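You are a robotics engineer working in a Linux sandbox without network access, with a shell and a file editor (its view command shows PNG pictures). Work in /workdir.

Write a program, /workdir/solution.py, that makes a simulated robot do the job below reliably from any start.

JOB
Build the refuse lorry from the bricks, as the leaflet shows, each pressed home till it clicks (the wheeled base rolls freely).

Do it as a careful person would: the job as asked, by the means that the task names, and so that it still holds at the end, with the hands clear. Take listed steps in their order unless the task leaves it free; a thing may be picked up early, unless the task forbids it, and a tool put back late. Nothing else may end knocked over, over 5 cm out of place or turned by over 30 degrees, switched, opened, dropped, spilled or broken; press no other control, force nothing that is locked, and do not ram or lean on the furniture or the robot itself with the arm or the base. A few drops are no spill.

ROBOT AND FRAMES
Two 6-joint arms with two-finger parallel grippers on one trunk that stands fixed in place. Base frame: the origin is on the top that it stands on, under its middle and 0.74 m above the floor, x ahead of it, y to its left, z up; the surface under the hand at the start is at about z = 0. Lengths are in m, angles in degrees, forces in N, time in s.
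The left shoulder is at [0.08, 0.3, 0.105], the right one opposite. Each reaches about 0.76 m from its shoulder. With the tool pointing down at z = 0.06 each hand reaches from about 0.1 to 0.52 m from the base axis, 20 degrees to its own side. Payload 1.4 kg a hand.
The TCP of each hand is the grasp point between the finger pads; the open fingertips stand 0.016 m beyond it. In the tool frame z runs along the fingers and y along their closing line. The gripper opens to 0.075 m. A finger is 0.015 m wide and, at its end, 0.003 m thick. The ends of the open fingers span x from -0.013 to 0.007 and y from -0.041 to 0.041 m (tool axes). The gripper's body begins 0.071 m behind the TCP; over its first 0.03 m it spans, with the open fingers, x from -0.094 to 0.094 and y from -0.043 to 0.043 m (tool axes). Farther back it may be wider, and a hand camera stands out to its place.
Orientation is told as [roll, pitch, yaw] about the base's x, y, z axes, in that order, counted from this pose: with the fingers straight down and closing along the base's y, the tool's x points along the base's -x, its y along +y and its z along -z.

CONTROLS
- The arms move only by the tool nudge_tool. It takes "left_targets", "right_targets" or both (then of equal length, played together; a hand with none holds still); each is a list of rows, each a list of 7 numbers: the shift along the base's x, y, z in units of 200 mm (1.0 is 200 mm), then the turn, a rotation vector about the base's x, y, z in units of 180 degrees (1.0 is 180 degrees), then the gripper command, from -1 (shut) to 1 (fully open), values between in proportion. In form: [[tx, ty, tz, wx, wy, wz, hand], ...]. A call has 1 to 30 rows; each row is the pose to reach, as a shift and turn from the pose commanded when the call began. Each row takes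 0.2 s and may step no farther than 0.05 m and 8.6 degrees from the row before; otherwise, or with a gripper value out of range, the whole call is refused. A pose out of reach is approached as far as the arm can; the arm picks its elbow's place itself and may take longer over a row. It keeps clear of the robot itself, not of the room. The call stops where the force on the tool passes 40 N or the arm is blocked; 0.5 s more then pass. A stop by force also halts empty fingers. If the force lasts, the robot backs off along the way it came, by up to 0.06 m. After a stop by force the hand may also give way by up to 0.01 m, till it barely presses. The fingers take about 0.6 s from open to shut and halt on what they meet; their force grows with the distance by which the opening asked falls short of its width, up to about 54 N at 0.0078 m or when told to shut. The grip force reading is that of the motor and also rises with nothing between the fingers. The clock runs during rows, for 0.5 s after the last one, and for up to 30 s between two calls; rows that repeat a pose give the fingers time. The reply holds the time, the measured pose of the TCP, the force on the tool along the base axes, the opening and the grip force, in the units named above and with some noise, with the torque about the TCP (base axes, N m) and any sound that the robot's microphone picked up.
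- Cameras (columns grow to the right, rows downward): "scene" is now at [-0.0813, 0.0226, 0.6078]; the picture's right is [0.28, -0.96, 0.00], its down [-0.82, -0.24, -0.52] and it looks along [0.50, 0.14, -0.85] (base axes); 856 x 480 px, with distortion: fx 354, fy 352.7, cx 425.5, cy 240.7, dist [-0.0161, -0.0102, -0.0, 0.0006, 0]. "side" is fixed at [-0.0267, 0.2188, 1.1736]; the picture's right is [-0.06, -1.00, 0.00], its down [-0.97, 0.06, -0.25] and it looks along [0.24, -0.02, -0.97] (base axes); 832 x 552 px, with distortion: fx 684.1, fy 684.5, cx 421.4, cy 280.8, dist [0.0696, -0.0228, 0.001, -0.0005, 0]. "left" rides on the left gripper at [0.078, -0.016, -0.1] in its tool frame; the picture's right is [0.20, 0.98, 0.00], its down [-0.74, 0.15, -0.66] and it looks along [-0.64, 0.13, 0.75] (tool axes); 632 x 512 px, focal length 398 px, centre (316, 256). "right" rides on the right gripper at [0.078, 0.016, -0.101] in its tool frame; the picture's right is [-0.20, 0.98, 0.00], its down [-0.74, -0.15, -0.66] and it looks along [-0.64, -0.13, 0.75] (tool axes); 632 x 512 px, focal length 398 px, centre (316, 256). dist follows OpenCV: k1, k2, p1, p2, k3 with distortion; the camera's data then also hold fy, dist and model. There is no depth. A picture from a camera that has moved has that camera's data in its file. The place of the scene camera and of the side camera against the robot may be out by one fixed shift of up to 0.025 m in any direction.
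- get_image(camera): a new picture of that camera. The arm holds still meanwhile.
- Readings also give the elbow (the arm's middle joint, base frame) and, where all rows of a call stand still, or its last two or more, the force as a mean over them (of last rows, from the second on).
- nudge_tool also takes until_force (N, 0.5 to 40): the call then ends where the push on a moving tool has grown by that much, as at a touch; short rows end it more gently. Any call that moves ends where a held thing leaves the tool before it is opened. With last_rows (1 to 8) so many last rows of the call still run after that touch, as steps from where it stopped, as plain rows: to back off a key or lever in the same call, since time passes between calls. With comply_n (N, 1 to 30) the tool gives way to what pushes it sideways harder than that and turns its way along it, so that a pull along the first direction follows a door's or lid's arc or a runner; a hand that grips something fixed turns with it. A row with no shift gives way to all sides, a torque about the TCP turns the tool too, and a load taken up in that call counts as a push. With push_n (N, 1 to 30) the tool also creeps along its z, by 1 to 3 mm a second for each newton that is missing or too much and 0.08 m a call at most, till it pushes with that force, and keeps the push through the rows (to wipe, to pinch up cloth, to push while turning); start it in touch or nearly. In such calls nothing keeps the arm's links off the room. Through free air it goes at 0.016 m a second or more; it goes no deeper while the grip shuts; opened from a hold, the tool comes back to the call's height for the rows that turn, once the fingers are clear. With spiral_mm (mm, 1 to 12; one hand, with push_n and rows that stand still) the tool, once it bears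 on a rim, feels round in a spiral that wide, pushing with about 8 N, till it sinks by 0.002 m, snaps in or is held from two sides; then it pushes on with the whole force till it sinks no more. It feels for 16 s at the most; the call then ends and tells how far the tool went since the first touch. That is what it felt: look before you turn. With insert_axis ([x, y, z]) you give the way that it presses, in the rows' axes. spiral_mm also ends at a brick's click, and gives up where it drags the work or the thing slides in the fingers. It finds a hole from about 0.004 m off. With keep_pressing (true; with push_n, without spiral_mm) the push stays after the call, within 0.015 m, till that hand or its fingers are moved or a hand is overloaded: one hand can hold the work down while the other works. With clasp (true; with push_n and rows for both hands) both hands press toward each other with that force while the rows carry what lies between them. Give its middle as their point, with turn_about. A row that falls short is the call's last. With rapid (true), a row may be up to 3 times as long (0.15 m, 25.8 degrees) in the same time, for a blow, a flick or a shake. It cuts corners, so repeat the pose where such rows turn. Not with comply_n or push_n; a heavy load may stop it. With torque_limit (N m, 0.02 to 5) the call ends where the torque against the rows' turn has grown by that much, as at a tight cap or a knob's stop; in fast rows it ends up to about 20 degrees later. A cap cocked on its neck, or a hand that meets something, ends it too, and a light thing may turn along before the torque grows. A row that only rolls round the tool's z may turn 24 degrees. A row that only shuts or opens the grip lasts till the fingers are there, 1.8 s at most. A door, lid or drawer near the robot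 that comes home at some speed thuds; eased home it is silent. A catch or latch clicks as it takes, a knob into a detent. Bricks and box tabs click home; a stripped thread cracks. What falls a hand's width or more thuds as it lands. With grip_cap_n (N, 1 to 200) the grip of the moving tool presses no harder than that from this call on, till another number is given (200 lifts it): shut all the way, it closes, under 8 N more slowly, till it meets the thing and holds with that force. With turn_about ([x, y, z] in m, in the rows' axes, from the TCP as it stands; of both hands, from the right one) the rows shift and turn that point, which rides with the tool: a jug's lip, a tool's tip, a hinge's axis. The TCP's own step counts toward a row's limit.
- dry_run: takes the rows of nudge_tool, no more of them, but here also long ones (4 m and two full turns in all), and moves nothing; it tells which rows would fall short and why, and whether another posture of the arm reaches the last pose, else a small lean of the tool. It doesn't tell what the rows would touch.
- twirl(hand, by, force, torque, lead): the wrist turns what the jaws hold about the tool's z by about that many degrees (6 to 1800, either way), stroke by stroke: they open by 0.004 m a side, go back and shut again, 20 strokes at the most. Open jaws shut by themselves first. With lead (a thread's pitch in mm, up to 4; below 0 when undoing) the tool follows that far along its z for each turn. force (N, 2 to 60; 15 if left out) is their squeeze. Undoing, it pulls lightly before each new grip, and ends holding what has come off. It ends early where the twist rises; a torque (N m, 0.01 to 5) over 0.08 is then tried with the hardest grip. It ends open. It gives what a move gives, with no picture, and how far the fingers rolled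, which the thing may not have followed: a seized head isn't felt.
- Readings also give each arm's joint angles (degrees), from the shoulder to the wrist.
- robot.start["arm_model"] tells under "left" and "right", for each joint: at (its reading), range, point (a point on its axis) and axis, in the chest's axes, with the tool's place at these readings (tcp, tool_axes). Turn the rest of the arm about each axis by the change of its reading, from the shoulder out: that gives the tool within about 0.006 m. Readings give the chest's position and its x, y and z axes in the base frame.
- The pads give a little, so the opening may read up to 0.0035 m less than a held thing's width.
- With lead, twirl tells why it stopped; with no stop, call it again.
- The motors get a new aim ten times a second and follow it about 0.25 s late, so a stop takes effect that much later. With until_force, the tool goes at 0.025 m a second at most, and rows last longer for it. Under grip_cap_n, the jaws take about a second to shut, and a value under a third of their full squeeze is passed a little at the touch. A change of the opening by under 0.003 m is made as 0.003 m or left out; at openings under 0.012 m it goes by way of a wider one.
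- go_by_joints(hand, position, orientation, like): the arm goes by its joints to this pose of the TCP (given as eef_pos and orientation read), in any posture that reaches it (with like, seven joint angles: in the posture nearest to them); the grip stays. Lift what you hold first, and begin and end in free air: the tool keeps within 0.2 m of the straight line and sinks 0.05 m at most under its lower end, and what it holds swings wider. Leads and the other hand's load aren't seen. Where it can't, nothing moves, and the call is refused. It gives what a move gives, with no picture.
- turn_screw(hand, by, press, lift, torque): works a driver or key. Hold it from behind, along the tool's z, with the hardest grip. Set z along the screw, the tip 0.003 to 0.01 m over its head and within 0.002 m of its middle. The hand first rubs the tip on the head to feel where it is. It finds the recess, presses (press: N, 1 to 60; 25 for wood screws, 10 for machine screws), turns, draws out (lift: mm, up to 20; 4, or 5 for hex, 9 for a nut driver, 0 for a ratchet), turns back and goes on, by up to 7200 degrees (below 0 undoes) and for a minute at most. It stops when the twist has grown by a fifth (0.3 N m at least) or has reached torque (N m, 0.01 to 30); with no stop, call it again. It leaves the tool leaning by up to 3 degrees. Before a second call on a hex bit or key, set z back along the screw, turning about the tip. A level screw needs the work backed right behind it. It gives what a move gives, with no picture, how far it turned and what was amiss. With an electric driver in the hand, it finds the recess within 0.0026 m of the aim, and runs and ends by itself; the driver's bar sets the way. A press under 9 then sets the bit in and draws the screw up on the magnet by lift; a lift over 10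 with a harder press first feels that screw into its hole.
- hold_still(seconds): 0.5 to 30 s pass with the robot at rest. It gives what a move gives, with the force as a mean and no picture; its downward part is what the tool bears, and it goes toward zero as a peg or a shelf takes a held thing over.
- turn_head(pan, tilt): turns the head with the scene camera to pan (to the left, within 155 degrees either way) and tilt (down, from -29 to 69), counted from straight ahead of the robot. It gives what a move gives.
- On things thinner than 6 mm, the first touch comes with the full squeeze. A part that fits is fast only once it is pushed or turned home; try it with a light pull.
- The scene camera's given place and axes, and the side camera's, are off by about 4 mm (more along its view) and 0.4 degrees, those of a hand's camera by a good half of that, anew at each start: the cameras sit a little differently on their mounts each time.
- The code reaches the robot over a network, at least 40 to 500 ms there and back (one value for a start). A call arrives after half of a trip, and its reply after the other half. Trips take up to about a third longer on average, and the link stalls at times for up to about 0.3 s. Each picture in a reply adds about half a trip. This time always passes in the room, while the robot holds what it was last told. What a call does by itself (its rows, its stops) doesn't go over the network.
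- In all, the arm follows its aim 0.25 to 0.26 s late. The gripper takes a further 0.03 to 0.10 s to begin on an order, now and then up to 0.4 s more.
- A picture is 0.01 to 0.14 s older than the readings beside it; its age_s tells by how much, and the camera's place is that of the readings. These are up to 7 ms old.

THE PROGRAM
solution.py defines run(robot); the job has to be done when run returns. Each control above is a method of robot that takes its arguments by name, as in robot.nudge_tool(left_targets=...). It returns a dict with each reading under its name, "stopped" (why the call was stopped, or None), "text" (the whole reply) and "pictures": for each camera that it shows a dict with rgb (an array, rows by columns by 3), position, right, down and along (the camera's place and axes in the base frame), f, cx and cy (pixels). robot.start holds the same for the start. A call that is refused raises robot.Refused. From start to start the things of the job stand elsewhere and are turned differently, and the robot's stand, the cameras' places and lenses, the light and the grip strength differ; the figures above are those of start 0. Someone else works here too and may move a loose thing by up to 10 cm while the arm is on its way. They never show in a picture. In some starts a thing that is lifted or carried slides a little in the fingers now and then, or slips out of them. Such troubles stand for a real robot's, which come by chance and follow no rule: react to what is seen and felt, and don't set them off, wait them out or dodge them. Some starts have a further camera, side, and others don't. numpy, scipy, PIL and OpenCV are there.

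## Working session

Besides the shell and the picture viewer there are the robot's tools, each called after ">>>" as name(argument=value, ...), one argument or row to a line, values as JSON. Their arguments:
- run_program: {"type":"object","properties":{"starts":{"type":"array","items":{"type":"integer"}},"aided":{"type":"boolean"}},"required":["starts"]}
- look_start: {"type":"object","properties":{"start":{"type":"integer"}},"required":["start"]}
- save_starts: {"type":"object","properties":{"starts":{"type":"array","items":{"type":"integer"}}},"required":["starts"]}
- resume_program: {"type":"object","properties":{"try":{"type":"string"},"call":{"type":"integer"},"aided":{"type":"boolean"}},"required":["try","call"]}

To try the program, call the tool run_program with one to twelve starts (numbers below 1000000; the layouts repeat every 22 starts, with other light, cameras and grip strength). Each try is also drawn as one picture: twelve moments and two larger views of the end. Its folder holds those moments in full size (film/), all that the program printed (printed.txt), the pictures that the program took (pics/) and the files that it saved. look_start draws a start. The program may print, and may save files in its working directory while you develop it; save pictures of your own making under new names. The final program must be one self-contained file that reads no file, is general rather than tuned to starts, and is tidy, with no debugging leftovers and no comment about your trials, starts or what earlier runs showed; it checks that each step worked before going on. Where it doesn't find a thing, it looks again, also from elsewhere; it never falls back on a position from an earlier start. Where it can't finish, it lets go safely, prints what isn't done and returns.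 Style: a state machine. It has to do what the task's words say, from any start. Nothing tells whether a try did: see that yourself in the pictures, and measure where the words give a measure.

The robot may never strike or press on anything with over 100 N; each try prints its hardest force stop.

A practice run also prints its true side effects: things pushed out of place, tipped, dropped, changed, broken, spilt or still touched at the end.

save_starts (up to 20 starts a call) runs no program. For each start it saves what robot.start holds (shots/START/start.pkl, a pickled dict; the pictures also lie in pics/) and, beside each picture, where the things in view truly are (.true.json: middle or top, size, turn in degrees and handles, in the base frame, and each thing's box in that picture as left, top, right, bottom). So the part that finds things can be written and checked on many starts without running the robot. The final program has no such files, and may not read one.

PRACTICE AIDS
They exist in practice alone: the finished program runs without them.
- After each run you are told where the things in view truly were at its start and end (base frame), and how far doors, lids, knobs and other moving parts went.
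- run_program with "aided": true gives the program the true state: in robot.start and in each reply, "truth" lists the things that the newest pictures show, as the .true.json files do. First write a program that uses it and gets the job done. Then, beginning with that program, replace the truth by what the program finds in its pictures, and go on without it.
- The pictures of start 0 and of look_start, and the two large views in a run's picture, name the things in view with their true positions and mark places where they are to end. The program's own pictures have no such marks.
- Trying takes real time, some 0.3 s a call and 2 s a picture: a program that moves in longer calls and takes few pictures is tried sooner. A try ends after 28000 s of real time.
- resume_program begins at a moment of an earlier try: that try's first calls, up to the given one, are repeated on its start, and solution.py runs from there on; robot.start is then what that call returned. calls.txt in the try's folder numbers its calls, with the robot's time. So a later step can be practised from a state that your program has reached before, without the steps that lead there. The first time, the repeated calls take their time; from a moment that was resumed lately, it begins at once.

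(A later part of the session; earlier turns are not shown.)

```bash
cd /workdir && cat dev/src/20_parts.py
```

```text
# ---------------------------------------------------------------- the parts and the leaflet's steps

PITCH, BRICK, PLATE, DECK = 16 * MM, 19.2 * MM, 6.4 * MM, 31.6 * MM
STUD, STUD_OUTER, STUD_INNER, SEAM = 4.3 * MM, 4.6 * MM, 2.9 * MM, 0.25 * MM
WALL, TUBE = 3.0 * MM, (4.8 * MM, 6.4 * MM)


class Shape:
    """Sample points on a thing's edges, and the convex bodies it is made of.

    Its origin is the middle of its underside, and x runs along its length.
    """

    def __init__(self):
        self.points, self.tangents, self.brighter = np.zeros((3, 0, 3))
        self.solids, self.colours, self.studs = [], [], []

    def add(self, points, tangents, brighter=0.0):
        self.points = np.r_[self.points, points]
        self.tangents = np.r_[self.tangents, np.broadcast_to(tangents, points.shape)]
        self.brighter = np.r_[self.brighter, np.broadcast_to(brighter, points.shape)]

    def line(self, a, b):
        count = max(1, int(np.linalg.norm(b - a) / (1.5 * MM)))
        self.add(a + np.outer((np.arange(count) + 0.5) / count, b - a), unit(b - a))

    def loop(self, corners):
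        for a, b in zip(corners, np.roll(corners, 1, axis=0)):
            self.line(a, b)

    def ring(self, T, radius, count, outside=0):
        """A circle round the z axis of T; outside is +1 or -1 where that side is brighter or darker."""
        a = (np.arange(count) + 0.5) * 2 * np.pi / count
        out = np.c_[np.cos(a), np.sin(a), 0 * a] @ T[:3, :3].T
        self.add(T[:3, 3] + radius * out, np.cross(T[:3, 2], out), outside * out)
        return T[:3, 3] + radius * out

    def prism(self, half_length, profile):
        ends = [np.array([[s * half_length, y, z] for y, z in profile]) for s in (-1, 1)]
        for end in ends:
            self.loop(end)
        for a, b in zip(*ends):
            self.line(a, b)
        self.solids.append(Solid(np.vstack(ends)))

    def block(self, half_length, half_width, low, high):
        self.prism(half_length, [(-half_width, low), (half_width, low), (half_width, high), (-half_width, high)])

    def cylinder(self, T, radius, low, high, count):
        rims = [self.ring(T @ shift(z=z), radius, count)[::count // 16] for z in (low, high)]
        self.solids.append(Solid(np.vstack(rims)))

    def stud_grid(self, columns, rows, z, y=0.0):
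        for i, j in itertools.product(range(columns), range(rows)):
            top = shift((i - (columns - 1) / 2) * PITCH, y + (j - (rows - 1) / 2) * PITCH, z + STUD)
            self.ring(top, STUD_INNER, 12, 1)
            self.ring(top, STUD_OUTER, 12, -1)
            self.studs.append(top[:3, 3])

    def hollow(self, columns, rows):
        """The inner edge of the walls and the ends of the tubes, which show when a part lies on its back."""
        x, y = columns * PITCH / 2 - WALL, rows * PITCH / 2 - WALL
        self.loop(np.array([(-x, -y, SEAM), (x, -y, SEAM), (x, y, SEAM), (-x, y, SEAM)]))
        for i in range((columns - 1) * (rows - 1)):
            for radius in TUBE:
                self.ring(shift((i + 1 - columns / 2) * PITCH, 0, SEAM), radius, 16)

    def corners(self):
        return np.vstack([solid.corners for solid in self.solids] + self.studs)

    def hull(self):
        corners = self.corners()
        return corners[ConvexHull(corners).vertices]

    def joined(self, other, T):
        """This shape with another one set on it at T; edges that end up buried are left out."""
        whole = Shape()
        solids = [s.moved(T) for s in other.solids]
        keep = np.min([s.distance(self.points) for s in solids], axis=0) > -1 * MM
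        whole.add(self.points[keep], self.tangents[keep], self.brighter[keep])
        points = apply(T, other.points)
        fresh = np.min([s.distance(points) for s in self.solids], axis=0) > 0.5 * MM
        whole.add(points[fresh], other.tangents[fresh] @ T[:3, :3].T, other.brighter[fresh] @ T[:3, :3].T)
        whole.solids, whole.colours = self.solids + solids, self.colours + other.colours
        whole.studs = [p for p in self.studs if min(s.distance(p) for s in solids) > 0]
        whole.studs += [apply(T, p) for p in other.studs]
        return whole


class Kind:
    """A sort of part: its colour, size, shape and the turn after which it looks the same."""

    def __init__(self, name, colour, columns, rows, height, form="brick"):
        self.name, self.colour, self.height, self.form = name, colour, height, form
        self.length, self.width = columns * PITCH, rows * PITCH
        self.good_score = 0.6 if colour != "dark" else 0.55 if form == "base" else 0.5
        self.period = 2 * np.pi if form == "slope" else np.pi / 2 if columns == rows else np.pi
        self.shape = shape = Shape()
        x, y = self.length / 2 - SEAM, self.width / 2 - SEAM
        if form == "slope":
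            shape.prism(x, [(-y, SEAM), (y, SEAM), (y, height), (0, height), (-y, PLATE)])
        elif form == "round":
            shape.cylinder(pose(), x - 0.15 * MM, SEAM, height, 64)
        elif form == "base":
            shape.block(x, y, height - 9.8 * MM, height)
            for along, side in itertools.product((-1, 1), (-1, 1)):
                axle = pose(rx(-side * np.pi / 2), (along * 49 * MM, 0, 13.8 * MM))
                shape.cylinder(axle, 13.6 * MM, 33.6 * MM, 46.4 * MM, 16)
        else:
            shape.block(x, y, SEAM, height)
        if form not in ("base", "round"):
            shape.hollow(columns, rows)
        if form == "slope":
            shape.stud_grid(columns, 1, height, PITCH / 2)
        elif form != "tile":
            shape.stud_grid(columns, rows, height)
        self.hue = "plain" if colour in ("dark", "pale") else colour
        shape.colours = [self.hue] * len(shape.solids)

    def resting(self, rotation):
        """Its pose over its spot on the table when it is turned thus."""
        corners = self.shape.corners() @ rotation.T
        return pose(rotation, np.r_[-(rotation @ UP)[:2] * self.height / 2, -corners[:, 2].min()])

    def turns(self, rest):
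        return np.arange(0, self.period if abs(rest[2, 2]) > 0.99 else 2 * np.pi, 7.5 * DEG)

    def tumbles(self):
        """The ways in which it may lie after a fall, other than upright."""
        rotations = [rx(np.pi / 2), rx(np.pi)]
        if self.form == "slope":
            rotations += [rx(-np.pi / 2), rx(138.6 * DEG)]
        if self.form == "round":
            rotations += [rx(np.pi / 2) @ rz(spin * DEG) for spin in (30, 60)]
        if self.length > self.width and self.height == BRICK:
            rotations += [ry(np.pi / 2)]
        return [self.resting(rotation) for rotation in rotations]


BASE = Kind("wheeled base", "dark", 8, 4, DECK, "base")
GREEN = Kind("green 2x4 brick", "green", 4, 2, BRICK)
SLOPE = Kind("green sloped brick", "green", 4, 2, BRICK, "slope")
BLACK_PLATE = Kind("black plate", "dark", 4, 2, PLATE)
WHITE_PLATE = Kind("white plate", "pale", 4, 2, PLATE)
WINDOW = Kind("window frame", "pale", 4, 1, 2 * BRICK, "window")
ORANGE = Kind("orange 2x4 brick", "orange", 4, 2, BRICK)
ORANGE_SLIM = Kind("orange 1x4 brick", "orange", 4, 1, BRICK)
ORANGE_PLATE = Kind("orange plate", "orange", 4, 2, PLATE)
GREY_TILE = Kind("grey tile", "pale", 4, 2, PLATE, "tile")
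BLUE = Kind("blue 2x2 brick", "blue", 2, 2, BRICK)
BEACON = Kind("yellow round brick", "yellow", 2, 2, BRICK, "round")
YELLOW_TILE = Kind("yellow tile", "yellow", 2, 2, PLATE, "tile")
KINDS = [BASE, GREEN, SLOPE, BLACK_PLATE, WHITE_PLATE, WINDOW, ORANGE, ORANGE_SLIM, ORANGE_PLATE,
         GREY_TILE, BLUE, BEACON, YELLOW_TILE]


class Slot:
    """A part's place in the lorry: in studs from the middle of the base, in plates above its deck, and its turn."""

    def __init__(self, step, kind, x, y, level, turn):
        self.step, self.kind = step, kind
        self.pose = pose(rz(turn * DEG), (x * PITCH, y * PITCH, DECK + level * PLATE))
        self.camera_side = np.array([-np.sign(x), -float(x == 0), 0])
        self.over_axle = abs(x) >= 3

    def pose_for(self, seat):
        """Of the part's equivalent poses, the one that has the hand's camera over the lorry's middle."""
        turns = np.arange(0, 2 * np.pi - 0.1, self.kind.period)
        return max((self.pose @ flat(0, 0, turn) for turn in turns),
                   key=lambda T: (T @ inv(seat))[:3, 0] @ self.camera_side)

    def thumb_poses(self):
        """Poses of the shut hand, in the lorry's frame, that bear on the part's rows of studs, the arm's side first."""
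        kind, side = self.kind, self.camera_side
        middle = apply(self.pose, (kind.height + STUD * (kind.form != "tile")) * UP)
        if self.over_axle:
            middle[0] = np.sign(middle[0]) * 47 * MM
        elif kind.form == "slope":
            middle += side * 5 * MM
        elif kind.width < 20 * MM:
            middle -= side * 3 * MM
        rows = (-0.5, -1.5, 0.5, 1.5) if kind.length > 3 * PITCH else (-0.5, 0.5)
        points = [middle + np.abs(self.pose[:3, 0]) * row * PITCH for row in rows]
        points[0][1] += side[1] * PITCH / 2
        return [pose(np.c_[side, np.cross(side, UP), -UP], point + TIP * UP) for point in points]

    def open_side(self):
        """The level direction away from the parts that already stand beside this one; nil where none do."""
        body = box_round(apply(self.pose, self.kind.shape.solids[0].corners), np.array([1, 1, -1]) * MM).corners
        for built in LEAFLET[:LEAFLET.index(self)]:
            corners = apply(built.pose, built.kind.shape.solids[0].corners)
            if (corners.min(0) < body.max(0)).all() and (corners.max(0) > body.min(0)).all():
                return unit((self.pose - built.pose)[:3, 3] * np.abs(self.camera_side))
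        return np.zeros(3)


# The cab is at +x and the building arm at -y.
LEAFLET = [Slot(*entry) for entry in (
    (2, GREEN, 0, -1, 0, 0), (2, GREEN, 0, 1, 0, 0),
    (3, BLACK_PLATE, -3, 0, 0, 90), (3, BLACK_PLATE, 3, 0, 0, 90),
    (4, ORANGE, 3, 0, 1, 90), (4, WHITE_PLATE, 1, 0, 3, 90), (4, WHITE_PLATE, -1, 0, 3, 90),
    (5, GREEN, 0, -1, 4, 0), (5, GREEN, 0, 1, 4, 0),
    (6, SLOPE, -1, 0, 7, -90), (6, GREEN, 1, 0, 7, 90),
    (7, ORANGE_SLIM, 2.5, 0, 4, 90), (7, ORANGE_SLIM, 2.5, 0, 7, 90), (7, WINDOW, 3.5, 0, 4, 90),
    (8, GREY_TILE, 1, 0, 10, 90), (8, ORANGE_PLATE, 3, 0, 10, 90),
    (9, BLUE, -3, 0, 1, 90), (9, BLUE, -3, 0, 4, 90),
    (10, YELLOW_TILE, -3, 0, 7, 90), (10, BEACON, 3, 0, 11, 90))]


@lru_cache(maxsize=None)
def lorry_shape(count):
    """The lorry with so many of the leaflet's parts on it."""
    if count == 0:
        return BASE.shape
    slot = LEAFLET[count - 1]
    return lorry_shape(count - 1).joined(slot.kind.shape, slot.pose)
```

```bash
cd /workdir && cat dev/src/46_world.py
```

```text
# ---------------------------------------------------------------- the things on the table

class Thing:
    """A part, or the lorry, that rests on the table; rest is its pose over its spot there.

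    A part that has fallen on to other things is perched; lie is then how it would rest on the bare table.
    """

    LOOSE = np.array([30 * MM, 30 * MM, 20 * DEG])

    def __init__(self, estimate, kind, place, rest, lie):
        self.estimate, self.kind, self.shape = estimate, kind, kind.shape
        self.rest, self.lie, self.perched = rest, lie, rest is not lie
        self.last_seen, self.taken_from, self.canopy = 0, [], 0.0
        self.put(place, self.LOOSE)

    def spot(self):
        return flat(*self.estimate.mean[self.index])

    def place(self):
        return self.spot() @ self.rest

    def middle(self):
        return self.spot()[:3, 3]

    def lean(self):
        return np.arccos(np.clip(self.rest[2, 2], -1, 1))

    def upright(self):
        return self.lean() < 5 * DEG and not self.perched

    def top(self):
        return apply(self.rest, self.shape.corners())[:, 2].max()

    def put(self, place, spread):
        """Notes that the thing now lies about at this place."""
        self.anchor = flat_terms(place @ inv(self.rest))
        self.index = self.estimate.add(self.anchor, np.diag(np.square(spread)))

    def slopes(self):
        """How its three numbers move it in its own frame."""
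        S = np.zeros((6, 3))
        S[:2, :2], S[5, 2] = rz(-self.estimate.mean[self.index[2]])[:2, :2], 1
        return adjoint(inv(self.rest)) @ S

    def bodies(self):
        return [solid.moved(self.place()) for solid in self.shape.solids]

    def bulk(self):
        groups = [self.shape.corners()]
        if self.kind is BASE:
            groups = [BASE.shape.corners(), groups[0][np.abs(groups[0][:, 1]) < BASE.width / 2]]
        return [box_round(corners).moved(self.place()) for corners in groups]


def freedom(rest, roam):
    """The covariance, in its own frame, of a thing that may have slid by about roam and turned to match."""
    A = adjoint(inv(rest))
    return A @ np.diag(np.square([roam, roam, 0, 0, 0, roam / 0.06])) @ A.T


class Blob:
    """A patch of one hue in a picture, to be matched with outlines as far as the picture is usable."""

    def __init__(self, view, mask, usable):
        self.view, self.mask = view, mask
        self.small, self.usable = (image[::4, ::4].astype(np.uint8) for image in (mask, usable))
        self.middle, self.area = self.measure(self.small)

    @staticmethod
    def measure(small):
        moments = cv2.moments(small)
        return 4 * np.array([moments["m10"], moments["m01"]]) / max(moments["m00"], 1), moments["m00"]

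    def drawn(self, hull, seen):
        return cv2.fillConvexPoly(np.zeros_like(self.small), self.view.outline(apply(seen, hull)), 1, shift=2) & self.usable

    def overlap(self, hull, seen):
        small = self.drawn(hull, seen)
        return np.count_nonzero(small & self.small) / np.count_nonzero(small | self.small)

    def laid_over(self, hull, rest, rounds):
        """The pose, in the camera's frame, of a hull that is shifted along the table till its outline is on the blob."""
        view, level = self.view, apply(rest, hull)[:, 2].max() / 2
        target = view.on_level(self.middle, level)
        place = shift(*target[:2]) @ rest
        for _ in range(rounds):
            middle, area = self.measure(self.drawn(hull, inv(view.camera) @ place))
            if area:
                place = shift(*target - view.on_level(middle, level)) @ place
        return inv(view.camera) @ place

    def hung_over(self, hull, rotation, ceiling):
        """Likewise for a hull that may also be raised, up to a ceiling, till its outline is as large as the blob."""
        view, centre = self.view, hull.mean(0)
        aim, turn = view.rays(self.middle), view.camera[:3, :3].T @ rotation
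        drop = view.camera[2, 3] + ((hull - centre) @ rotation[2]).min()
        near, far = np.maximum(np.array([drop - ceiling, drop]) / -(view.camera[2, :3] @ aim), 0.08)
        depth = far
        for _ in range(3):
            middle, area = self.measure(self.drawn(hull, pose(turn, aim * depth - turn @ centre)))
            if area:
                aim = aim + view.rays(self.middle) - view.rays(middle)
                depth = np.clip(depth * np.sqrt(area / self.area), near, far)
        return pose(turn, aim * depth - turn @ centre)

    def fit_freely(self, kind, ceiling):
        """The best fit of a part at any slant, from starts drawn by chance, and the flat rest that is nearest to it."""
        view, shape, hull, chance = self.view, kind.shape, kind.shape.hull(), np.random.default_rng(self.mask.sum())
        lies, loose = [np.eye(4)] + kind.tumbles(), np.diag(np.square([8 * MM] * 3 + [12 * DEG] * 3))

        def start(lie, slant):
            T = flat(0, 0, chance.uniform(0, 2 * np.pi)) @ exp6(np.r_[0, 0, 0, chance.uniform(-slant, slant, 2), 0]) @ lie
            return self.hung_over(hull, T[:3, :3], ceiling), lie

        def jolted(seen):
            centre = shift(*apply(seen, hull.mean(0)))
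            return centre @ exp6(np.r_[centre[:3, 3] * chance.normal(0, 0.04), chance.normal(0, 10 * DEG, 3)]) @ inv(centre) @ seen

        def best_of(starts, count):
            fits = []
            for _, seen, lie in sorted(((*view.slide(shape, seen, 18), lie) for seen, lie in starts), key=lambda s: -s[0])[:count]:
                seen = view.fit(shape, seen, seen, loose, (), (8, 6, 5, 4, 3, 3)).seen
                fit = view.fit(shape, seen, seen, loose, (), (3, 2, 2))
                fits.append((fit if self.overlap(hull, fit.seen) > 0.55 else Fit(fit.seen), lie))
            return max(fits, key=lambda pair: pair[0].evidence())

        starts = [start(lies[i % 2 * chance.integers(len(lies))], 36 * DEG * (i % 5 > 0)) for i in range(1600)]
        fit, lie = best_of(sorted(starts, key=lambda pair: -self.overlap(hull, pair[0]))[:60], 8)
        return best_of([(fit.seen, lie)] + [(jolted(fit.seen), lie) for _ in range(30)], 5)


class World:
    """What is known of the table: where the things are, and which spots still need a look."""

    RANGE, WARY = 0.37, 12 * MM

    def __init__(self):
        self.estimate, self.things, self.room, self.looks = Filter(), [], None, 0
        self.stock = Counter([BASE] + [slot.kind for slot in LEAFLET])
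        self.base_found, self.lost_lorry, self.fallen = False, None, Counter()
        self.wary = self.WARY
        self.clicks, self.glimpses = 0, []
        xs, ys = np.arange(-0.2, 0.85, 0.015), np.arange(-1.05, 1.05, 0.015)
        self.cells = np.array([(x, y, 0.0) for x in xs for y in ys])
        self.unseen = np.zeros(len(self.cells))

    def listen(self, reply):
        """Counts the parts that are home: each clicks as it gets there, and pops if it comes up again."""
        heard = " ".join(line for line in reply.get("text", "").splitlines() if line.startswith("heard"))
        self.clicks += heard.count("click") - heard.count("pop")

    def foretell(self, view, thing):
        """A thing's pose in the camera's frame, the unknowns that it hangs on, their slopes, and its noise."""
        view.camera = view.calibration.tool(view.q, view.slack) @ view.calibration.mount()
        seen = inv(view.camera) @ thing.place()
        slopes, noise = view.calibration.effects(view.q, view.slack, seen)
        # The swing's slope is taken at a fixed point, or the filter would think it can tell the swing's offset.
        lever = thing.anchor - view.calibration.stated_foot
        slopes[:, 0] = thing.slopes() @ [lever[1], -lever[0], -1]
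        return seen, np.r_[view.calibration.index, thing.index], np.c_[slopes, thing.slopes()], noise

    def screens(self, view, thing):
        return [solid.moved(inv(view.camera)) for other in self.things
                if other is not thing and np.linalg.norm(other.middle() - thing.middle()) < 0.15
                for solid in (other.bodies() if thing.perched else other.bulk())]

    def find(self, view, thing, roam=5 * MM, strain=0.0, sway=0.0):
        """Fits a known thing near where it is thought to be.

        Strain allows for an arm that bends under load, and sway for a turn about the thing's length.
        """
        seen, index, slopes, noise = self.foretell(view, thing)
        spread = self.estimate.spread(index, slopes) + noise + freedom(thing.rest, roam)
        spread += np.diag(np.square([strain] * 3 + [strain / 0.12] * 3))
        spread[3, 3] += sway ** 2
        screens = self.screens(view, thing)
        reach = 2 * np.sqrt(np.trace(spread[:3, :3])) * view.focal / seen[2, 3]
        count = int(np.sqrt(np.trace(spread[3:, 3:])) / (3 * DEG))
        turns = [inv(thing.rest) @ flat(0, 0, i * 5 * DEG) @ thing.rest for i in range(-count, count + 1)]
        _, start = max((view.slide(thing.shape, seen @ turn, reach, screens) for turn in turns), key=lambda s: s[0])
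        return view.fit(thing.shape, start, seen, spread, screens)

    def off_by_a_stud(self, view, shape, fit, screens=()):
        """Rows of studs look alike: tries the fits one stud away, and goes on while one is better."""
        loose = np.diag(np.square([3 * MM] * 3 + [1 * DEG] * 3))
        for _ in range(3):
            starts = [fit.seen @ shift(x * PITCH, y * PITCH) for x, y in ((1, 0), (-1, 0), (0, 1), (0, -1))]
            rival = max((view.fit(shape, start, start, loose, screens, (3, 2)) for start in starts), key=lambda f: f.score)
            if rival.score <= fit.score:
                break
            fit = rival
        return fit

    def absorb(self, view, thing, fit):
        """Learns from a sight. One that is out of line is put down to the thing having moved, then to the arm."""
        thing.last_seen = self.looks
        if thing.perched:
            return thing.put(view.camera @ fit.seen, Thing.LOOSE / 10)
        for attempt in range(5):
            seen, index, slopes, noise = self.foretell(view, thing)
            spread = self.estimate.spread(index, slopes) + noise * 4 ** max(attempt - 1, 0)
            deviation = np.linalg.solve(fit.information + np.linalg.inv(spread), fit.pull(seen))
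            if deviation @ np.linalg.solve(spread, deviation) < 30:
                break
            if attempt == 0:
                thing.put(view.camera @ fit.seen, Thing.LOOSE)
            elif fit.score > 0.75 and fit.count > 150:
                self.estimate.loosen(view.calibration.index, Calibration.DRIFT * 15)
        self.estimate.update(index, slopes, spread, fit.information, fit.pull(seen))
        self.foretell(view, thing)

    def survey(self, view):
        """Brings the map up to date with a picture from a hand's camera."""
        self.looks += 1
        self.estimate.loosen(view.calibration.index, Calibration.DRIFT)
        pixels = np.dstack(np.meshgrid(np.arange(2, view.width, 4), np.arange(2, view.height, 4)))
        ground = view.on_level(pixels)
        near = np.linalg.norm(ground - view.camera[:3, 3], axis=2) < self.RANGE + 0.1
        usable = (near & self.room.is_open(ground, 2 * MM)).repeat(4, 0).repeat(4, 1)[:view.height, :view.width]
        usable &= view.unscreened
        for kind in self.missing():
            if self.fallen[kind] and self.lost_lorry is None:
                self.find_fallen(view, usable, kind)
        explained = np.zeros((view.height, view.width), bool)
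        for thing in sorted(self.things, key=lambda thing: np.linalg.norm(thing.middle() - view.camera[:3, 3])):
            explained |= self.revisit(view, thing)
        hues = ("green", "orange", "blue", "yellow", "plain")
        for mask in self.patches(view, np.any([view.colours[hue] for hue in hues], axis=0) & usable & ~explained):
            explained |= self.recapture(Blob(view, mask, usable & ~explained))
        for hue in hues:
            for mask in self.patches(view, view.colours[hue] & usable & ~explained):
                explained |= self.recognise(Blob(view, mask, usable & ~explained), hue)
        self.drop_surplus()
        looked = view.sample(view.unscreened, self.cells) & (
            np.linalg.norm(self.cells - view.camera[:3, 3], axis=1) < self.RANGE)
        settled = view.sample(explained | ~grown(~view.colours["table"] & ~explained, 2), self.cells)
        self.unseen[looked] *= np.where(settled[looked], 0.0, 0.5)
        for kind, point, look in self.glimpses:
            if look == self.looks and kind in self.missing():
                self.unseen[np.linalg.norm(self.cells - point, axis=1) < 25 * MM] = 3.0

    def revisit(self, view, thing):
        """Confirms a known thing, or forgets it if its place is bare. Returns the pixels that it explains."""
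        seen = self.foretell(view, thing)[0]
        if seen[2, 3] < 0.05:
            return False
        mask = view.silhouette(apply(seen, thing.shape.corners()))
        shown = mask & view.unscreened
        if shown.sum() < 100 or np.linalg.norm(seen[:3, 3]) > self.RANGE:
            return grown(mask, 8)
        fit = self.find(view, thing, strain=2 * MM * thing.perched)
        if thing.kind is BASE and fit.share > 0.6:
            fit = self.off_by_a_stud(view, thing.shape, fit, self.screens(view, thing))
        if fit.score > thing.kind.good_score and fit.share > 0.45:
            self.absorb(view, thing, fit)
            return grown(view.silhouette(apply(fit.seen, thing.shape.corners())), 4)
        whole = shown.sum() > 0.6 * cv2.contourArea(view.outline(apply(seen, thing.shape.corners())))
        if not whole or thing.kind is BASE and fit.score > 0.42:
            return grown(mask, 4)
        thing.last_seen = -1
        if thing.kind is BASE or view.colours["table"][shown].mean() > 0.7:
            self.forget(thing)
        return False

    def recapture(self, blob):
        """Takes the lost lorry back into the map if a blob of all colours shows it. Returns its pixels."""
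        view, lorry = blob.view, self.lost_lorry
        if lorry is None or blob.mask.sum() < 4000:
            return False
        fit = self.guess(blob, lorry.shape, np.eye(4), lorry.anchor[2] + np.arange(-88, 89, 4) * DEG, 2)
        fit = self.off_by_a_stud(view, lorry.shape, fit)
        if fit.score < BASE.good_score or fit.share < 0.35:
            return False
        lorry.put(view.camera @ fit.seen, Thing.LOOSE)
        self.absorb(view, lorry, fit)
        self.things = [thing for thing in self.things if lorry.bulk()[0].distance(thing.middle() + 3 * MM * UP) > 0]
        self.things.append(lorry)
        self.lost_lorry = None
        return grown(view.silhouette(apply(fit.seen, lorry.shape.corners())), 4)

    def forget(self, thing):
        if thing in self.things:
            self.things.remove(thing)
        if thing.kind is BASE and self.base_found:
            self.lost_lorry = thing
        self.doubt(thing.middle(), 0.14)

    def lose(self, thing):
        """Forgets a thing that may have tumbled."""
        self.forget(thing)
        self.fallen[thing.kind] += thing.kind is not BASE

    def floor(self):
        """The height above which a hand is clear of whatever is not in the map."""
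        return 50 * MM if self.lost_lorry is None else self.lost_lorry.top() + 14 * MM

    def doubt(self, point, radius):
        near = np.linalg.norm((self.cells - point)[:, :2], axis=1) < radius
        self.unseen[near & self.room.is_open(self.cells, 8 * MM)] = 1.0

    @staticmethod
    def patches(view, mask):
        """The masks of the patches that are near enough and large enough to be a part."""
        mask = cv2.morphologyEx(mask.astype(np.uint8), cv2.MORPH_CLOSE, np.ones((5, 5)))
        count, labels, stats, middles = cv2.connectedComponentsWithStats(
            cv2.morphologyEx(mask, cv2.MORPH_OPEN, np.ones((5, 5))))
        for label in range(1, count):
            distance = np.linalg.norm(view.on_level(middles[label]) - view.camera[:3, 3])
            if distance < World.RANGE and stats[label, cv2.CC_STAT_AREA] * (distance / view.focal) ** 2 > 3e-4:
                yield labels == label

    def recognise(self, blob, hue):
        """Tries each kind of that hue on a blob and takes the best into the map. Returns its pixels."""
        view, colour = blob.view, blob.view.shade(blob.mask) if hue == "plain" else hue
        kinds = [kind for kind in KINDS if kind.colour == colour and self.stock[kind] and not (kind is BASE and self.base_found)]
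        guesses = [(self.guess(blob, kind.shape, rest, kind.turns(rest)), kind, rest)
                   for kind in kinds for rest in [np.eye(4)] + (kind.tumbles() if self.fallen[kind] else [])]
        if not guesses:
            return False
        fit, kind, rest = max(guesses, key=lambda guess: guess[0].evidence())
        if kind is BASE:
            fit = self.off_by_a_stud(view, kind.shape, fit)
        sure = fit.score > (0.65 if fit.share > 0.75 else 0.8) and fit.share > (0.75 if kind is BASE else 0.55)
        if not (sure or self.often_glimpsed(kind, view, fit)):
            return False
        thing = Thing(self.estimate, kind, view.camera @ fit.seen, rest, rest)
        self.absorb(view, thing, fit)
        self.things = [other for other in self.things if other.kind is BASE or other.perched
                       or np.linalg.norm(other.middle() - thing.middle()) > 0.025]
        self.things.append(thing)
        return grown(view.silhouette(apply(fit.seen, kind.shape.corners())), 4)

    def often_glimpsed(self, kind, view, fit):
        """A doubtful sight of a missing thing calls for a closer look; the third that agrees is believed."""
        if fit.score < 0.53 or fit.share < (0.75 if kind is BASE else 0.5) or kind not in self.missing():
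            return False
        point = (view.camera @ fit.seen)[:3, 3]
        self.glimpses.append((kind, point, self.looks))
        agreeing = [other is kind and np.linalg.norm(known - point) < 15 * MM for other, known, _ in self.glimpses]
        return sum(agreeing) % 3 == 0

    def guess(self, blob, shape, rest, turns, effort=1):
        """The best fit to a blob of a shape that rests on the table, from the turns at which their outlines agree."""
        view, hull = blob.view, shape.hull()
        poses = [blob.laid_over(hull, flat(0, 0, turn) @ rest, 3 * effort) for turn in turns]
        overlaps = np.array([blob.overlap(hull, seen) for seen in poses])
        chosen = [poses[i] for i in np.argsort(-overlaps)[:12 * effort] if overlaps[i] > max(0.45, overlaps.max() - 0.12)]
        starts = sorted(((*view.slide(shape, seen, 12 * effort ** 2), seen) for seen in chosen), key=lambda s: -s[0])
        fits = [Fit(poses[0])]
        for _, start, seen in starts[:3 * effort]:
            slopes, noise = view.calibration.effects(view.q, view.slack, seen)
            spread = self.estimate.spread(view.calibration.index, slopes) + noise + freedom(rest, 20 * MM)
            fits.append(view.fit(shape, start, seen, spread))
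        return max((fit for fit in fits if fit.count == 0 or blob.overlap(hull, fit.seen) > 0.5), key=Fit.evidence)

    def find_fallen(self, view, usable, kind):
        """Looks for a fallen part at any height and slant, wherever its hue shows and no known thing has that hue."""
        for thing in self.things:
            for solid, hue in zip(thing.bodies(), thing.shape.colours):
                corners = apply(inv(view.camera), solid.corners)
                if hue == kind.hue and corners[:, 2].min() > 0.03:
                    usable = usable & ~grown(view.silhouette(corners), 8)
        for mask in self.patches(view, view.colours[kind.hue] & usable):
            fit, lie = Blob(view, mask, usable).fit_freely(kind, max(thing.top() for thing in self.things))
            place, hull = view.camera @ fit.seen, kind.shape.hull()
            turn = (place @ inv(lie))[:2, :2]
            spot = flat(*apply(place, UP * kind.height / 2)[:2], np.arctan2(turn[1, 0] - turn[0, 1], np.trace(turn)))
            corners = apply(place, hull)
            level = np.abs(corners - apply(spot @ lie, hull))[:, 2].max() < 4.5 * MM
            near = [thing for thing in self.things if thing.bulk()[0].distance(corners * [1, 1, 0]).min() < 30 * MM]
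            canopy = max([thing.top() for thing in near] + [12 * MM])
            if fit.score > 0.77 and fit.share > 0.8 and corners[:, 2].min() < canopy + 5 * MM:
                thing = Thing(self.estimate, kind, place, lie if level else inv(spot) @ place, lie)
                thing.canopy = canopy * thing.perched
                return self.things.append(thing)

    def drop_surplus(self):
        """Where a kind is in the map too often, one has been moved: the one seen longest ago goes."""
        for kind in KINDS:
            for thing in sorted(self.all_of(kind), key=lambda thing: -thing.last_seen)[self.stock[kind]:]:
                self.things.remove(thing)

    def all_of(self, kind):
        return [thing for thing in self.things if thing.kind is kind]

    def missing(self):
        return [kind for kind in KINDS if len(self.all_of(kind)) < self.stock[kind]]

    def perched(self):
        return [thing for thing in self.things if thing.perched and self.lost_lorry is None]
```

```bash
cd /workdir && cat dev/src/50_arm.py
```

```text
# ---------------------------------------------------------------- one arm

def joint_path(stops):
    """Joint readings from stop to stop, with a pause at each so that no corner is cut."""
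    path = []
    for start, end in zip(stops, stops[1:]):
        count = int(np.abs((end - start) / [5, 5, 5, 7, 7, 7]).max() / DEG) + 1
        path += [start + (end - start) * (i + 1) / count for i in range(count)] + [end]
    return path


def tucked(swing, twist=0.0):
    return np.array([swing, -15 * DEG, 5 * DEG, -10 * DEG, 0, twist])


PARKED = np.array([0, -10, -45, -10, 0, 0]) * DEG


class Load:
    """A thing in the hand; seat is its pose in the tool frame."""

    SNUG = np.diag(np.square([0.25 * MM] * 3 + [0.35 * DEG] * 3))
    SLIDING = np.diag(np.square([4 * MM, 1.5 * MM, 4 * MM, 0.8 * DEG, 6 * DEG, 0.8 * DEG]))

    def __init__(self, thing, seat):
        self.thing, self.seat, self.score = thing, seat, None
        self.reference = None

    def balls(self):
        corners = self.thing.shape.corners()
        low, high = corners.min(0), corners.max(0)
        grid = [np.linspace(a, b, int((b - a) / 0.02) + 2) for a, b in zip(low, high)]
        points = apply(self.seat, list(itertools.product(*grid)))
        return np.c_[points, np.zeros(len(points))]

    def sits_well(self):
        """Whether a part is held squarely enough, and near enough to its middle, to be built in."""
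        kind, tool = self.thing.kind, inv(self.seat)
        tips = apply(tool, TIP * UP)
        aside = -tips[:2] @ tool[:2, 0]
        low, high = (5 * MM, 15 * MM) if kind.height > PLATE else (-2.5 * MM, 4 * MM)
        near, far = (-2 * MM, 4.5 * MM) if kind.width < 20 * MM else (-8 * MM, 7 * MM)
        return tool[2, 2] < -np.cos(5 * DEG) and low < tips[2] < high and near < aside < far

    def sight(self, view, mount, screens=()):
        """Fits the thing in a picture: where it sat before or, failing that, wherever it may have slid."""
        shape, fit = self.thing.shape, Fit(inv(mount) @ self.seat)
        if self.reference is not None:
            fit = view.fit(shape, self.reference, self.reference, self.SNUG, screens, (3, 3, 2, 2))
        if self.reference is None or fit.share > 0.3 and fit.score < self.score - 0.1:
            to_thing = adjoint(inv(self.seat))
            starts = [inv(mount) @ pose(ry(turn * DEG), (0, 0, sink * MM)) @ self.seat
                      for turn in (0, -6, 6, -14, 14) for sink in (-3, 0, 4, 9)]
            starts = sorted((view.slide(shape, start, 30, screens) for start in starts), key=lambda s: -s[0])
            rival = max((view.fit(shape, start, inv(mount) @ self.seat, to_thing @ self.SLIDING @ to_thing.T, screens)
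                         for _, start in starts[:4]), key=lambda found: found.score)
            if rival.score > fit.score + 0.05:
                fit, self.reference, self.score = rival, rival.seen, rival.score
        self.seat = mount @ fit.seen
        return fit


class Arm:
    """Moves one arm in terms of its joint readings, making up for the joints' friction."""

    def __init__(self, robot, side, world):
        self.robot, self.side, self.world = robot, side, world
        self.foot = np.r_[robot.start["arm_model"][side]["point"][0][:2], robot.start["chest position"][2]]
        self.other, self.load = None, None
        self.slack, self.grip = np.zeros(6), 1.0
        self.trail, self.chance = [], np.random.default_rng(0)
        self.break_away = np.tile([1, 1, 1, 0.9, 1.15, 1.0], (2, 1)) * DEG
        self.pulse, self.skew, self.at_rest = None, np.zeros(6), False
        self.take(robot.start)
        self.aim = self.q.copy()
        mount = inv(forward(self.q, self.foot)) @ camera_pose(robot.start["pictures"][side])
        self.calibration = Calibration(world.estimate, self.foot, mount, self.q)

    def take(self, reply):
        roll, pitch, yaw = np.array(reply[self.side + "_orientation"]) * DEG
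        self.q = inverse(pose(rz(yaw) @ ry(pitch) @ rx(roll) @ DOWN, reply[self.side + "_eef_pos"]), self.foot)
        self.gap = reply[self.side + "_finger_gap"]
        self.force = np.array(reply[self.side + "_contact_force"])
        self.world.listen(reply)
        self.at_rest = False
        return reply

    def tool(self):
        return self.calibration.tool(self.q, self.slack)

    def solve(self, T, margin=0.0):
        """The readings at which the TCP truly has the pose T, or None where it cannot."""
        q = self.calibration.readings_for(T)
        if q is None or (q < LOWEST + margin).any() or (q > HIGHEST - margin).any():
            return None
        return q

    def eased(self, T):
        """The pose T, leaning outward as far as the wrist's range demands."""
        q = self.calibration.readings_for(T)
        if q is None:
            return T
        lean = rz(q[0])[:, 1] * -max(q[3] - HIGHEST[3] + 1 * DEG, 0)
        return pose(exp6(np.r_[0, 0, 0, lean])[:3, :3] @ T[:3, :3], T[:3, 3])

    def look(self, background=None):
        """A picture, with the load fitted in it; background is a thing that may hide a part of the load."""
        view = View(self.robot.get_image(camera=self.side)["pictures"][self.side])
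        view.calibration, view.slack = self.calibration, self.slack
        view.q = inverse(view.camera @ inv(self.calibration.stated_mount), self.foot)
        # The camera's stated place tells the joints more finely than the readings do, but a little askew.
        if self.at_rest:
            self.skew = view.q - self.q
        self.q = view.q - self.skew
        self.learn_friction()
        if not self.calibration.fingers_seen and self.gap > OPENING - 0.5 * MM:
            self.calibration.learn_seat(view)
        mount = self.calibration.mount()
        view.camera = self.calibration.tool(view.q, self.slack) @ mount
        view.screens = [solid.moved(inv(mount)) for solid in finger_solids(self.gap)]
        view.last_row = int(0.8 * view.height)
        if self.load is not None:
            solids = [] if background is None else background.shape.solids
            view.load = self.load.sight(view, mount, [s.moved(inv(view.camera) @ background.place()) for s in solids])
            view.screens += [solid.moved(view.load.seen) for solid in self.load.thing.shape.solids]
            if self.load.thing.shape.studs:
                studs = np.array(self.load.thing.shape.studs) - UP * STUD / 2
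                view.screens.append(box_round(studs, np.array([STUD_OUTER, STUD_OUTER, STUD / 2])).moved(view.load.seen))
        return view

    # Keeping clear of things.

    def bulk(self):
        """Two boxes round the arm as it stands parked, which it does whenever the other one moves."""
        points, axes, T = chain(PARKED, self.foot)
        links = link_balls(points, axes)[:, :3]
        column = np.r_[links[:3], [self.foot * [1, 1, 0]]]
        reach = np.r_[links[2:], apply(T, hand_balls(self.gap, self.side)[:, :3])]
        return [box_round(group, 0.045) for group in (column, reach)]

    def obstacles(self, margin, without=()):
        room, wary = self.world.room, self.world.wary
        close = any(thing.perched for thing in without)
        things = [(thing.bodies(), margin) if close else (thing.bulk(), margin + (4 * MM + wary / 2) * (thing.kind is BASE))
                  for thing in self.world.things if thing not in without]
        return Obstacles((room.fixtures, margin + room.doubt + wary), (room.plates, margin),
                         (room.mast + self.other.bulk(), 20 * MM + wary), *things)

    def balls(self, gap=None, load=None):
        """The hand, with its load, as balls in the tool frame."""
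        balls, load = hand_balls(self.gap if gap is None else gap, self.side), load or self.load
        return balls if load is None else np.r_[balls, load.balls()]

    def lowest(self, T, balls):
        return (apply(T, balls[:, :3])[:, 2] - balls[:, 3]).min()

    def clearances(self, q, balls, obstacles, floor=None):
        """The room that the arm has at q from each obstacle, from a floor and from its own upper arm."""
        floor = self.world.floor() if floor is None else floor
        points, axes, T = self.calibration.chain(q)
        hand = np.c_[apply(T, balls[:, :3]), balls[:, 3]]
        return np.r_[obstacles.clearances(np.r_[hand, link_balls(points, axes)]), (hand[:, 2] - hand[:, 3]).min() - floor,
                     self.elbow_room(points, hand) - 48 * MM - self.world.wary, outreach(q) - 50 * MM]

    def clearance(self, q, balls, obstacles, floor=None):
        return self.clearances(q, balls, obstacles, floor).min()

    def elbow_room(self, points, hand):
        ways = ((points[0] * [1, 1, 0], points[0]), (points[1], points[2]))
        return min((segment_distance(hand[:, :3], a, b) - hand[:, 3]).min() for a, b in ways)

    def permits(self, path):
        """Asks the robot, where the hand comes near its body, whether it would follow a path."""
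        body, balls = Obstacles((self.world.room.mast + self.other.bulk(), 0)), hand_balls(OPENING, self.side)
        for q in path:
            points, _, T = chain(q, self.foot)
            hand = np.c_[apply(T, balls[:, :3]), balls[:, 3]]
            if min(self.elbow_room(points, hand) - 40 * MM, body.clearances(hand).min()) < 50 * MM:
                chosen = [path[i] for i in np.unique(np.linspace(0, len(path) - 1, 30).round().astype(int))]
                reply = self.robot.dry_run(**{self.side + "_targets": self.rows(chosen)})
                return "every row is in reach" in reply["text"]
        return True

    @staticmethod
    def detours(start, goal):
        """Stops by way of which the arm may get from start to goal, the plainest first."""
        yield []
        for back in (10, 20):
            lift = np.array([0, -back * DEG, 0, 0, 0, 0])
            yield from ([start + lift], [goal + lift], [start + lift, goal + lift])
        for first, second in itertools.product((start[5], goal[5]), repeat=2):
            yield [tucked(start[0], first), tucked(goal[0], second)]

    def ways(self, goal):
        """The stops of free paths to the readings goal. Close to its two ends a path may be as cramped as they are."""
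        balls, obstacles = self.balls(), self.obstacles(15 * MM)
        ends = [(end, self.clearances(end, balls, obstacles)) for end in (self.q, goal)]

        def clear(stops):
            for q in joint_path(stops):
                needs = [room - 2 * MM + 0.04 * max(np.abs(q - end).max() - 0.1, 0) for end, room in ends]
                if (self.clearances(q, balls, obstacles) < np.minimum(np.minimum(*needs), 0)).any():
                    return False
            return True

        def way_out(end):
            stops = np.clip(end + self.chance.normal(0, 20 * DEG, (150, 6)), LOWEST, HIGHEST)
            return next(([stop] for stop in stops if self.clearance(stop, balls, obstacles) > 10 * MM
                         and clear([end, stop])), [])

        for attempt in range(14):
            first = [self.q] + ([] if attempt == 0 else self.trail if attempt % 6 == 3 else way_out(self.q))
            last = (way_out(goal) if attempt else []) + [goal]
            yield from itertools.islice(filter(clear, (first + stops + last for stops in self.detours(first[-1], last[0]))), 2)

    def travel(self, goal, onward=()):
        """Goes to the readings goal through free air; onward is the way that is to follow from there."""
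        for stops in itertools.islice(self.ways(goal), 3 if onward else 8):
            if self.permits(joint_path(stops) + list(onward)):
                self.trail = stops[-2::-1][:4]
                return self.cross([self.q] + joint_path(stops))
        raise Trouble(f"the {self.side} arm has no free way")

    def cross(self, path):
        """Follows a path that should be free; if the arm meets something after all, it goes back the way it came."""
        try:
            self.follow(path[1:])
        except Bump:
            self.follow(path[np.abs(path - self.q).max(1).argmin()::-1])
            raise

    def reaches(self, goal):
        """Tries to go to the readings goal, and tells whether it got there."""
        try:
            self.travel(goal)
        except Bump:
            raise
        except Trouble:
            note("reaches:", __import__("sys").exc_info()[1])
            self.settle()
            return False
        return True

    def hover_for(self, T, rise, balls, obstacles):
        """A pose, higher by rise, from which the hand can come straight to the pose T; or None."""
        for back in (UP, UP - T[:3, 2], -T[:3, 2])[:1 if T[2, 2] < -0.999 else 3]:
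            stops = [shift(*back / back[2] * rise * share) @ T for share in (0, 0.2, 0.45, 1)]
            readings = (self.solve(stop, 2 * DEG) for stop in stops)
            if all(q is not None and self.clearance(q, balls, obstacles, -1 * MM) > 0 for q in readings):
                return stops[-1]
        return None

    def is_parked(self):
        return np.abs(self.q - PARKED).max() < 3 * DEG

    def park(self):
        if not self.is_parked():
            self.travel(PARKED)

    def vantage(self, point, twist, pitch, roll=0, distance=0.075):
        """Free readings from which the camera has a point before the fingertips; or None."""
        R = rz(bearing(point - self.foot)) @ ry(pitch * DEG) @ rx(roll * DEG) @ rz(twist * DEG) @ DOWN
        q = self.solve(pose(R, point - R @ [0, 0, distance]))
        free = q is not None and self.clearance(q, self.balls(), self.obstacles(15 * MM)) > 0
        return q if free else None

    def rise(self, height):
        """Lifts the hand straight up or, where that is out of reach, by the shoulder alone."""
        if height < 0:
            return
        try:
            path = self.line(self.tool(), self.eased(shift(z=height) @ self.tool()), 0.01)
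        except Trouble:
            lever = np.linalg.norm((self.tool()[:3, 3] - self.foot)[:2])
            path = joint_path([self.q, self.q - [0, height / max(lever, 0.25), 0, 0, 0, 0]])
        self.follow(path)

    def set_down(self):
        """Lowers a load on to whatever is under it, lets go and rises."""
        if self.load is not None:
            balls = self.load.balls()[:, :3]
            sinking = (shift(z=-depth) @ self.tool() for depth in np.arange(0, 0.4, 3 * MM))
            below = self.obstacles(0.0)
            end = next(T for T in sinking if min(below.distance(apply(T, balls)).min(), apply(T, balls)[:, 2].min()) < 0)
            self.glide(end, 0.006)
            self.load = None
            self.set_gap(self.gap + 16 * MM)
            self.rise(60 * MM)

    # Moving.

    def rows(self, aims):
        """Joint aims as the robot's rows; a turn is counted on past half a revolution."""
        origin, turn, rows = forward(self.aim, self.foot), np.zeros(3), []
        for T in (forward(aim, self.foot) for aim in aims):
            short = rotvec(T[:3, :3] @ origin[:3, :3].T) / np.pi
            long = short - 2 * short / max(np.linalg.norm(short), 1e-9)
            turn = long if np.linalg.norm(long - turn) < np.linalg.norm(short - turn) else short
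            rows.append(np.r_[(T[:3, 3] - origin[:3, 3]) / 0.2, turn, self.grip].tolist())
        return rows

    def send(self, aims):
        """Plays joint aims, one a row, splitting rows and calls where they would be too long."""
        steps, last, self.pulse = [], self.aim, None
        for aim in aims:
            step = log6(inv(forward(last, self.foot)) @ forward(aim, self.foot))
            count = int(max(np.linalg.norm(step[:3]) / 0.042, np.linalg.norm(step[3:]) / (7.5 * DEG))) + 1
            steps += [last + (aim - last) * (i + 1) / count for i in range(count)]
            last = aim
        while steps:
            turns = np.array([np.linalg.norm(row[3:6]) for row in self.rows(steps[:30])])
            count = len(turns) if turns.max() < 0.9 else int(np.argmax(turns >= 0.9))
            reply = self.take(self.robot.nudge_tool(**{self.side + "_targets": self.rows(steps[:count])}))
            self.aim, steps = steps[count - 1], steps[count:]
            if reply["stopped"] or "out of reach" in reply["text"]:
                self.aim = self.q.copy()
                why = reply["stopped"] or "out of reach"
                raise (Bump if "force" in why or "blocked" in why else Trouble)(f"the {self.side} arm fell short: {why}")

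    def follow(self, path, press=0.0):
        """Runs through joint readings, pressing down with a force; each aim leads by the lag of the moving joints."""
        aims, last, lead = [], self.q, np.zeros(6)
        for q in path:
            moving = np.abs(q - last) > 0.12 * DEG
            lead = np.where(moving, np.sign(q - last), lead)
            last = np.where(moving, q, last)
            aim = self.leaning(q, press) + lead * FRICTION_LAG
            aim[0] += lead[0] * 0.18 * DEG
            aims.append(np.clip(aim, LOWEST - 1.5 * DEG, HIGHEST + 0.5 * DEG))
        self.slack = np.where(lead != 0, lead, self.slack)
        self.send(aims)

    def glide(self, end, pace=0.01):
        self.follow(self.line(self.tool(), end, pace))

    def settle(self):
        """Aims at where the arm is, which stops its creeping and rids the aim of its gathered error."""
        T = forward(self.q, self.foot)
        angles = Rotation.from_matrix(T[:3, :3] @ DOWN).as_euler("xyz", degrees=True)
        try:
            aim = self.q
            self.take(self.robot.go_by_joints(hand=self.side, position=T[:3, 3].tolist(), orientation=angles.tolist()))
            self.aim = aim
        except self.robot.Refused:
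            self.send([self.q] * 3)
        self.at_rest = True

    def lift_a_little(self, height):
        """Lifts the hand by the shoulder alone, aiming higher and higher till it has come up."""
        start, turn = self.q, height / np.linalg.norm((self.tool()[:3, 3] - self.foot)[:2])
        for extra in np.arange(0, 3, 0.5) * DEG:
            self.follow([start - [0, turn + extra, 0, 0, 0, 0]] * 3)
            if start[1] - self.q[1] > 0.7 * turn:
                break
        self.settle()

    def flick(self, change):
        """Turns the wrist's three joints by small angles; the smallest need a pulse that breaks their friction."""
        start, change = self.q, np.r_[0, 0, 0, change]
        way = np.sign(change)
        self.slack = np.where(way != 0, way, self.slack)
        if np.abs(change).max() > 0.7 * DEG:
            return self.send([start] + [start + change + way * FRICTION_LAG * 1.1] * 4 + [start + change])
        kick = way * self.break_away[(way > 0).astype(int), np.arange(6)]
        self.send([start, start + kick + change / 0.45, start + change / 2])
        self.pulse = start, change

    def learn_friction(self):
        """Sets the next pulses by how far the last one has turned the joints."""
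        if self.pulse is not None:
            (start, change), self.pulse = self.pulse, None
            way = np.sign(change)
            moved, which = way * (self.q - start), ((way > 0).astype(int), np.arange(6))
            short = np.where(moved < 0.25 * np.abs(change), 0.2 * DEG,
                             np.clip(np.abs(change) - moved, -0.15 * DEG, 0.15 * DEG))
            self.break_away[which] = np.clip(self.break_away[which] + short * np.abs(way), 0.5 * DEG, 2.2 * DEG)
            note("    flick", change[3:] / DEG, (self.q - start)[3:] / DEG, self.break_away[which][3:] / DEG)

    def readings(self, T):
        q = self.solve(T)
        if q is None:
            raise Trouble("a pose is out of reach")
        return q

    def line(self, start, end, pace):
        """Joint readings along the straight way between two true poses."""
        step = log6(inv(start) @ end)
        count = int(max(np.linalg.norm(step[:3]) / pace, np.linalg.norm(step[3:]) / (6 * DEG))) + 1
        return [self.readings(between(start, end, (i + 1) / count)) for i in range(count)]

    def leaning(self, q, force, point=None):
        """The aim at which the arm, held at the readings q, presses down with a force at a point or its fingertips."""
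        point = apply(self.calibration.tool(q), TIP * UP) if point is None else point
        return q - self.calibration.jacobian(q, point)[2] * force / STIFFNESS

    def touch_down(self, stoop):
        """Lets the hand down by the shoulder alone till it bears lightly. Returns the readings to lean from."""
        q = self.q + [0, stoop + 1.1 * DEG, 0, 0, 0, 0]
        self.send([self.q, (self.q + q) / 2, q] + [q + [0, 0.7 * DEG, 0, 0, 0, 0]] * 4)
        return q

    def tipping(self, point):
        """The turns of the joints that tip the hand outward about a point, for each radian."""
        return np.linalg.solve(self.calibration.jacobian(self.q, point), np.r_[0, 0, 0, -rz(self.q[0])[:, 1]])

    def bear_down(self, q, point, force, tip=0.0):
        """Leans on a point till the force is read or the point gives way, tipping the hand outward meanwhile."""
        asked, height, turn = 4.0, self.tool()[2, 3], self.tipping(point) * tip
        more = force - 8 - asked
        for _ in range(4):
            ramp = np.r_[np.linspace(asked, asked + more, int(more / 4) + 2)[1:], [asked + more] * 2]
            self.send([self.leaning(q, push, point) + turn * min(push / 28, 1) for push in ramp])
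            asked, more = asked + more, min(force - self.force[2], force + 10 - asked - more)
            note("  lean", round(asked), self.world.clicks, self.force, (self.q - q) / DEG)
            note("  sank", round((height - self.tool()[2, 3]) / MM, 1))
            if more < 2 or height - self.tool()[2, 3] > 18 * MM:
                break

    def ask_gap(self, gap):
        self.grip = float(np.clip(2 * gap / OPENING - 1, -1, 1))

    def set_gap(self, gap):
        self.ask_gap(gap)
        self.send([self.q] * 5)

    def correction(self, have, want, q=None):
        """The turns of the shoulder and the wrist that bring a pose that rides on the hand to another."""
        miss = np.r_[want[:3, 3] - have[:3, 3], rotvec(want[:3, :3] @ have[:3, :3].T)[2]]
        J = self.calibration.jacobian(self.q if q is None else q, have[:3, 3])
        return np.linalg.solve(J[np.ix_([0, 1, 2, 5], [1, 3, 4, 5])], miss)
```

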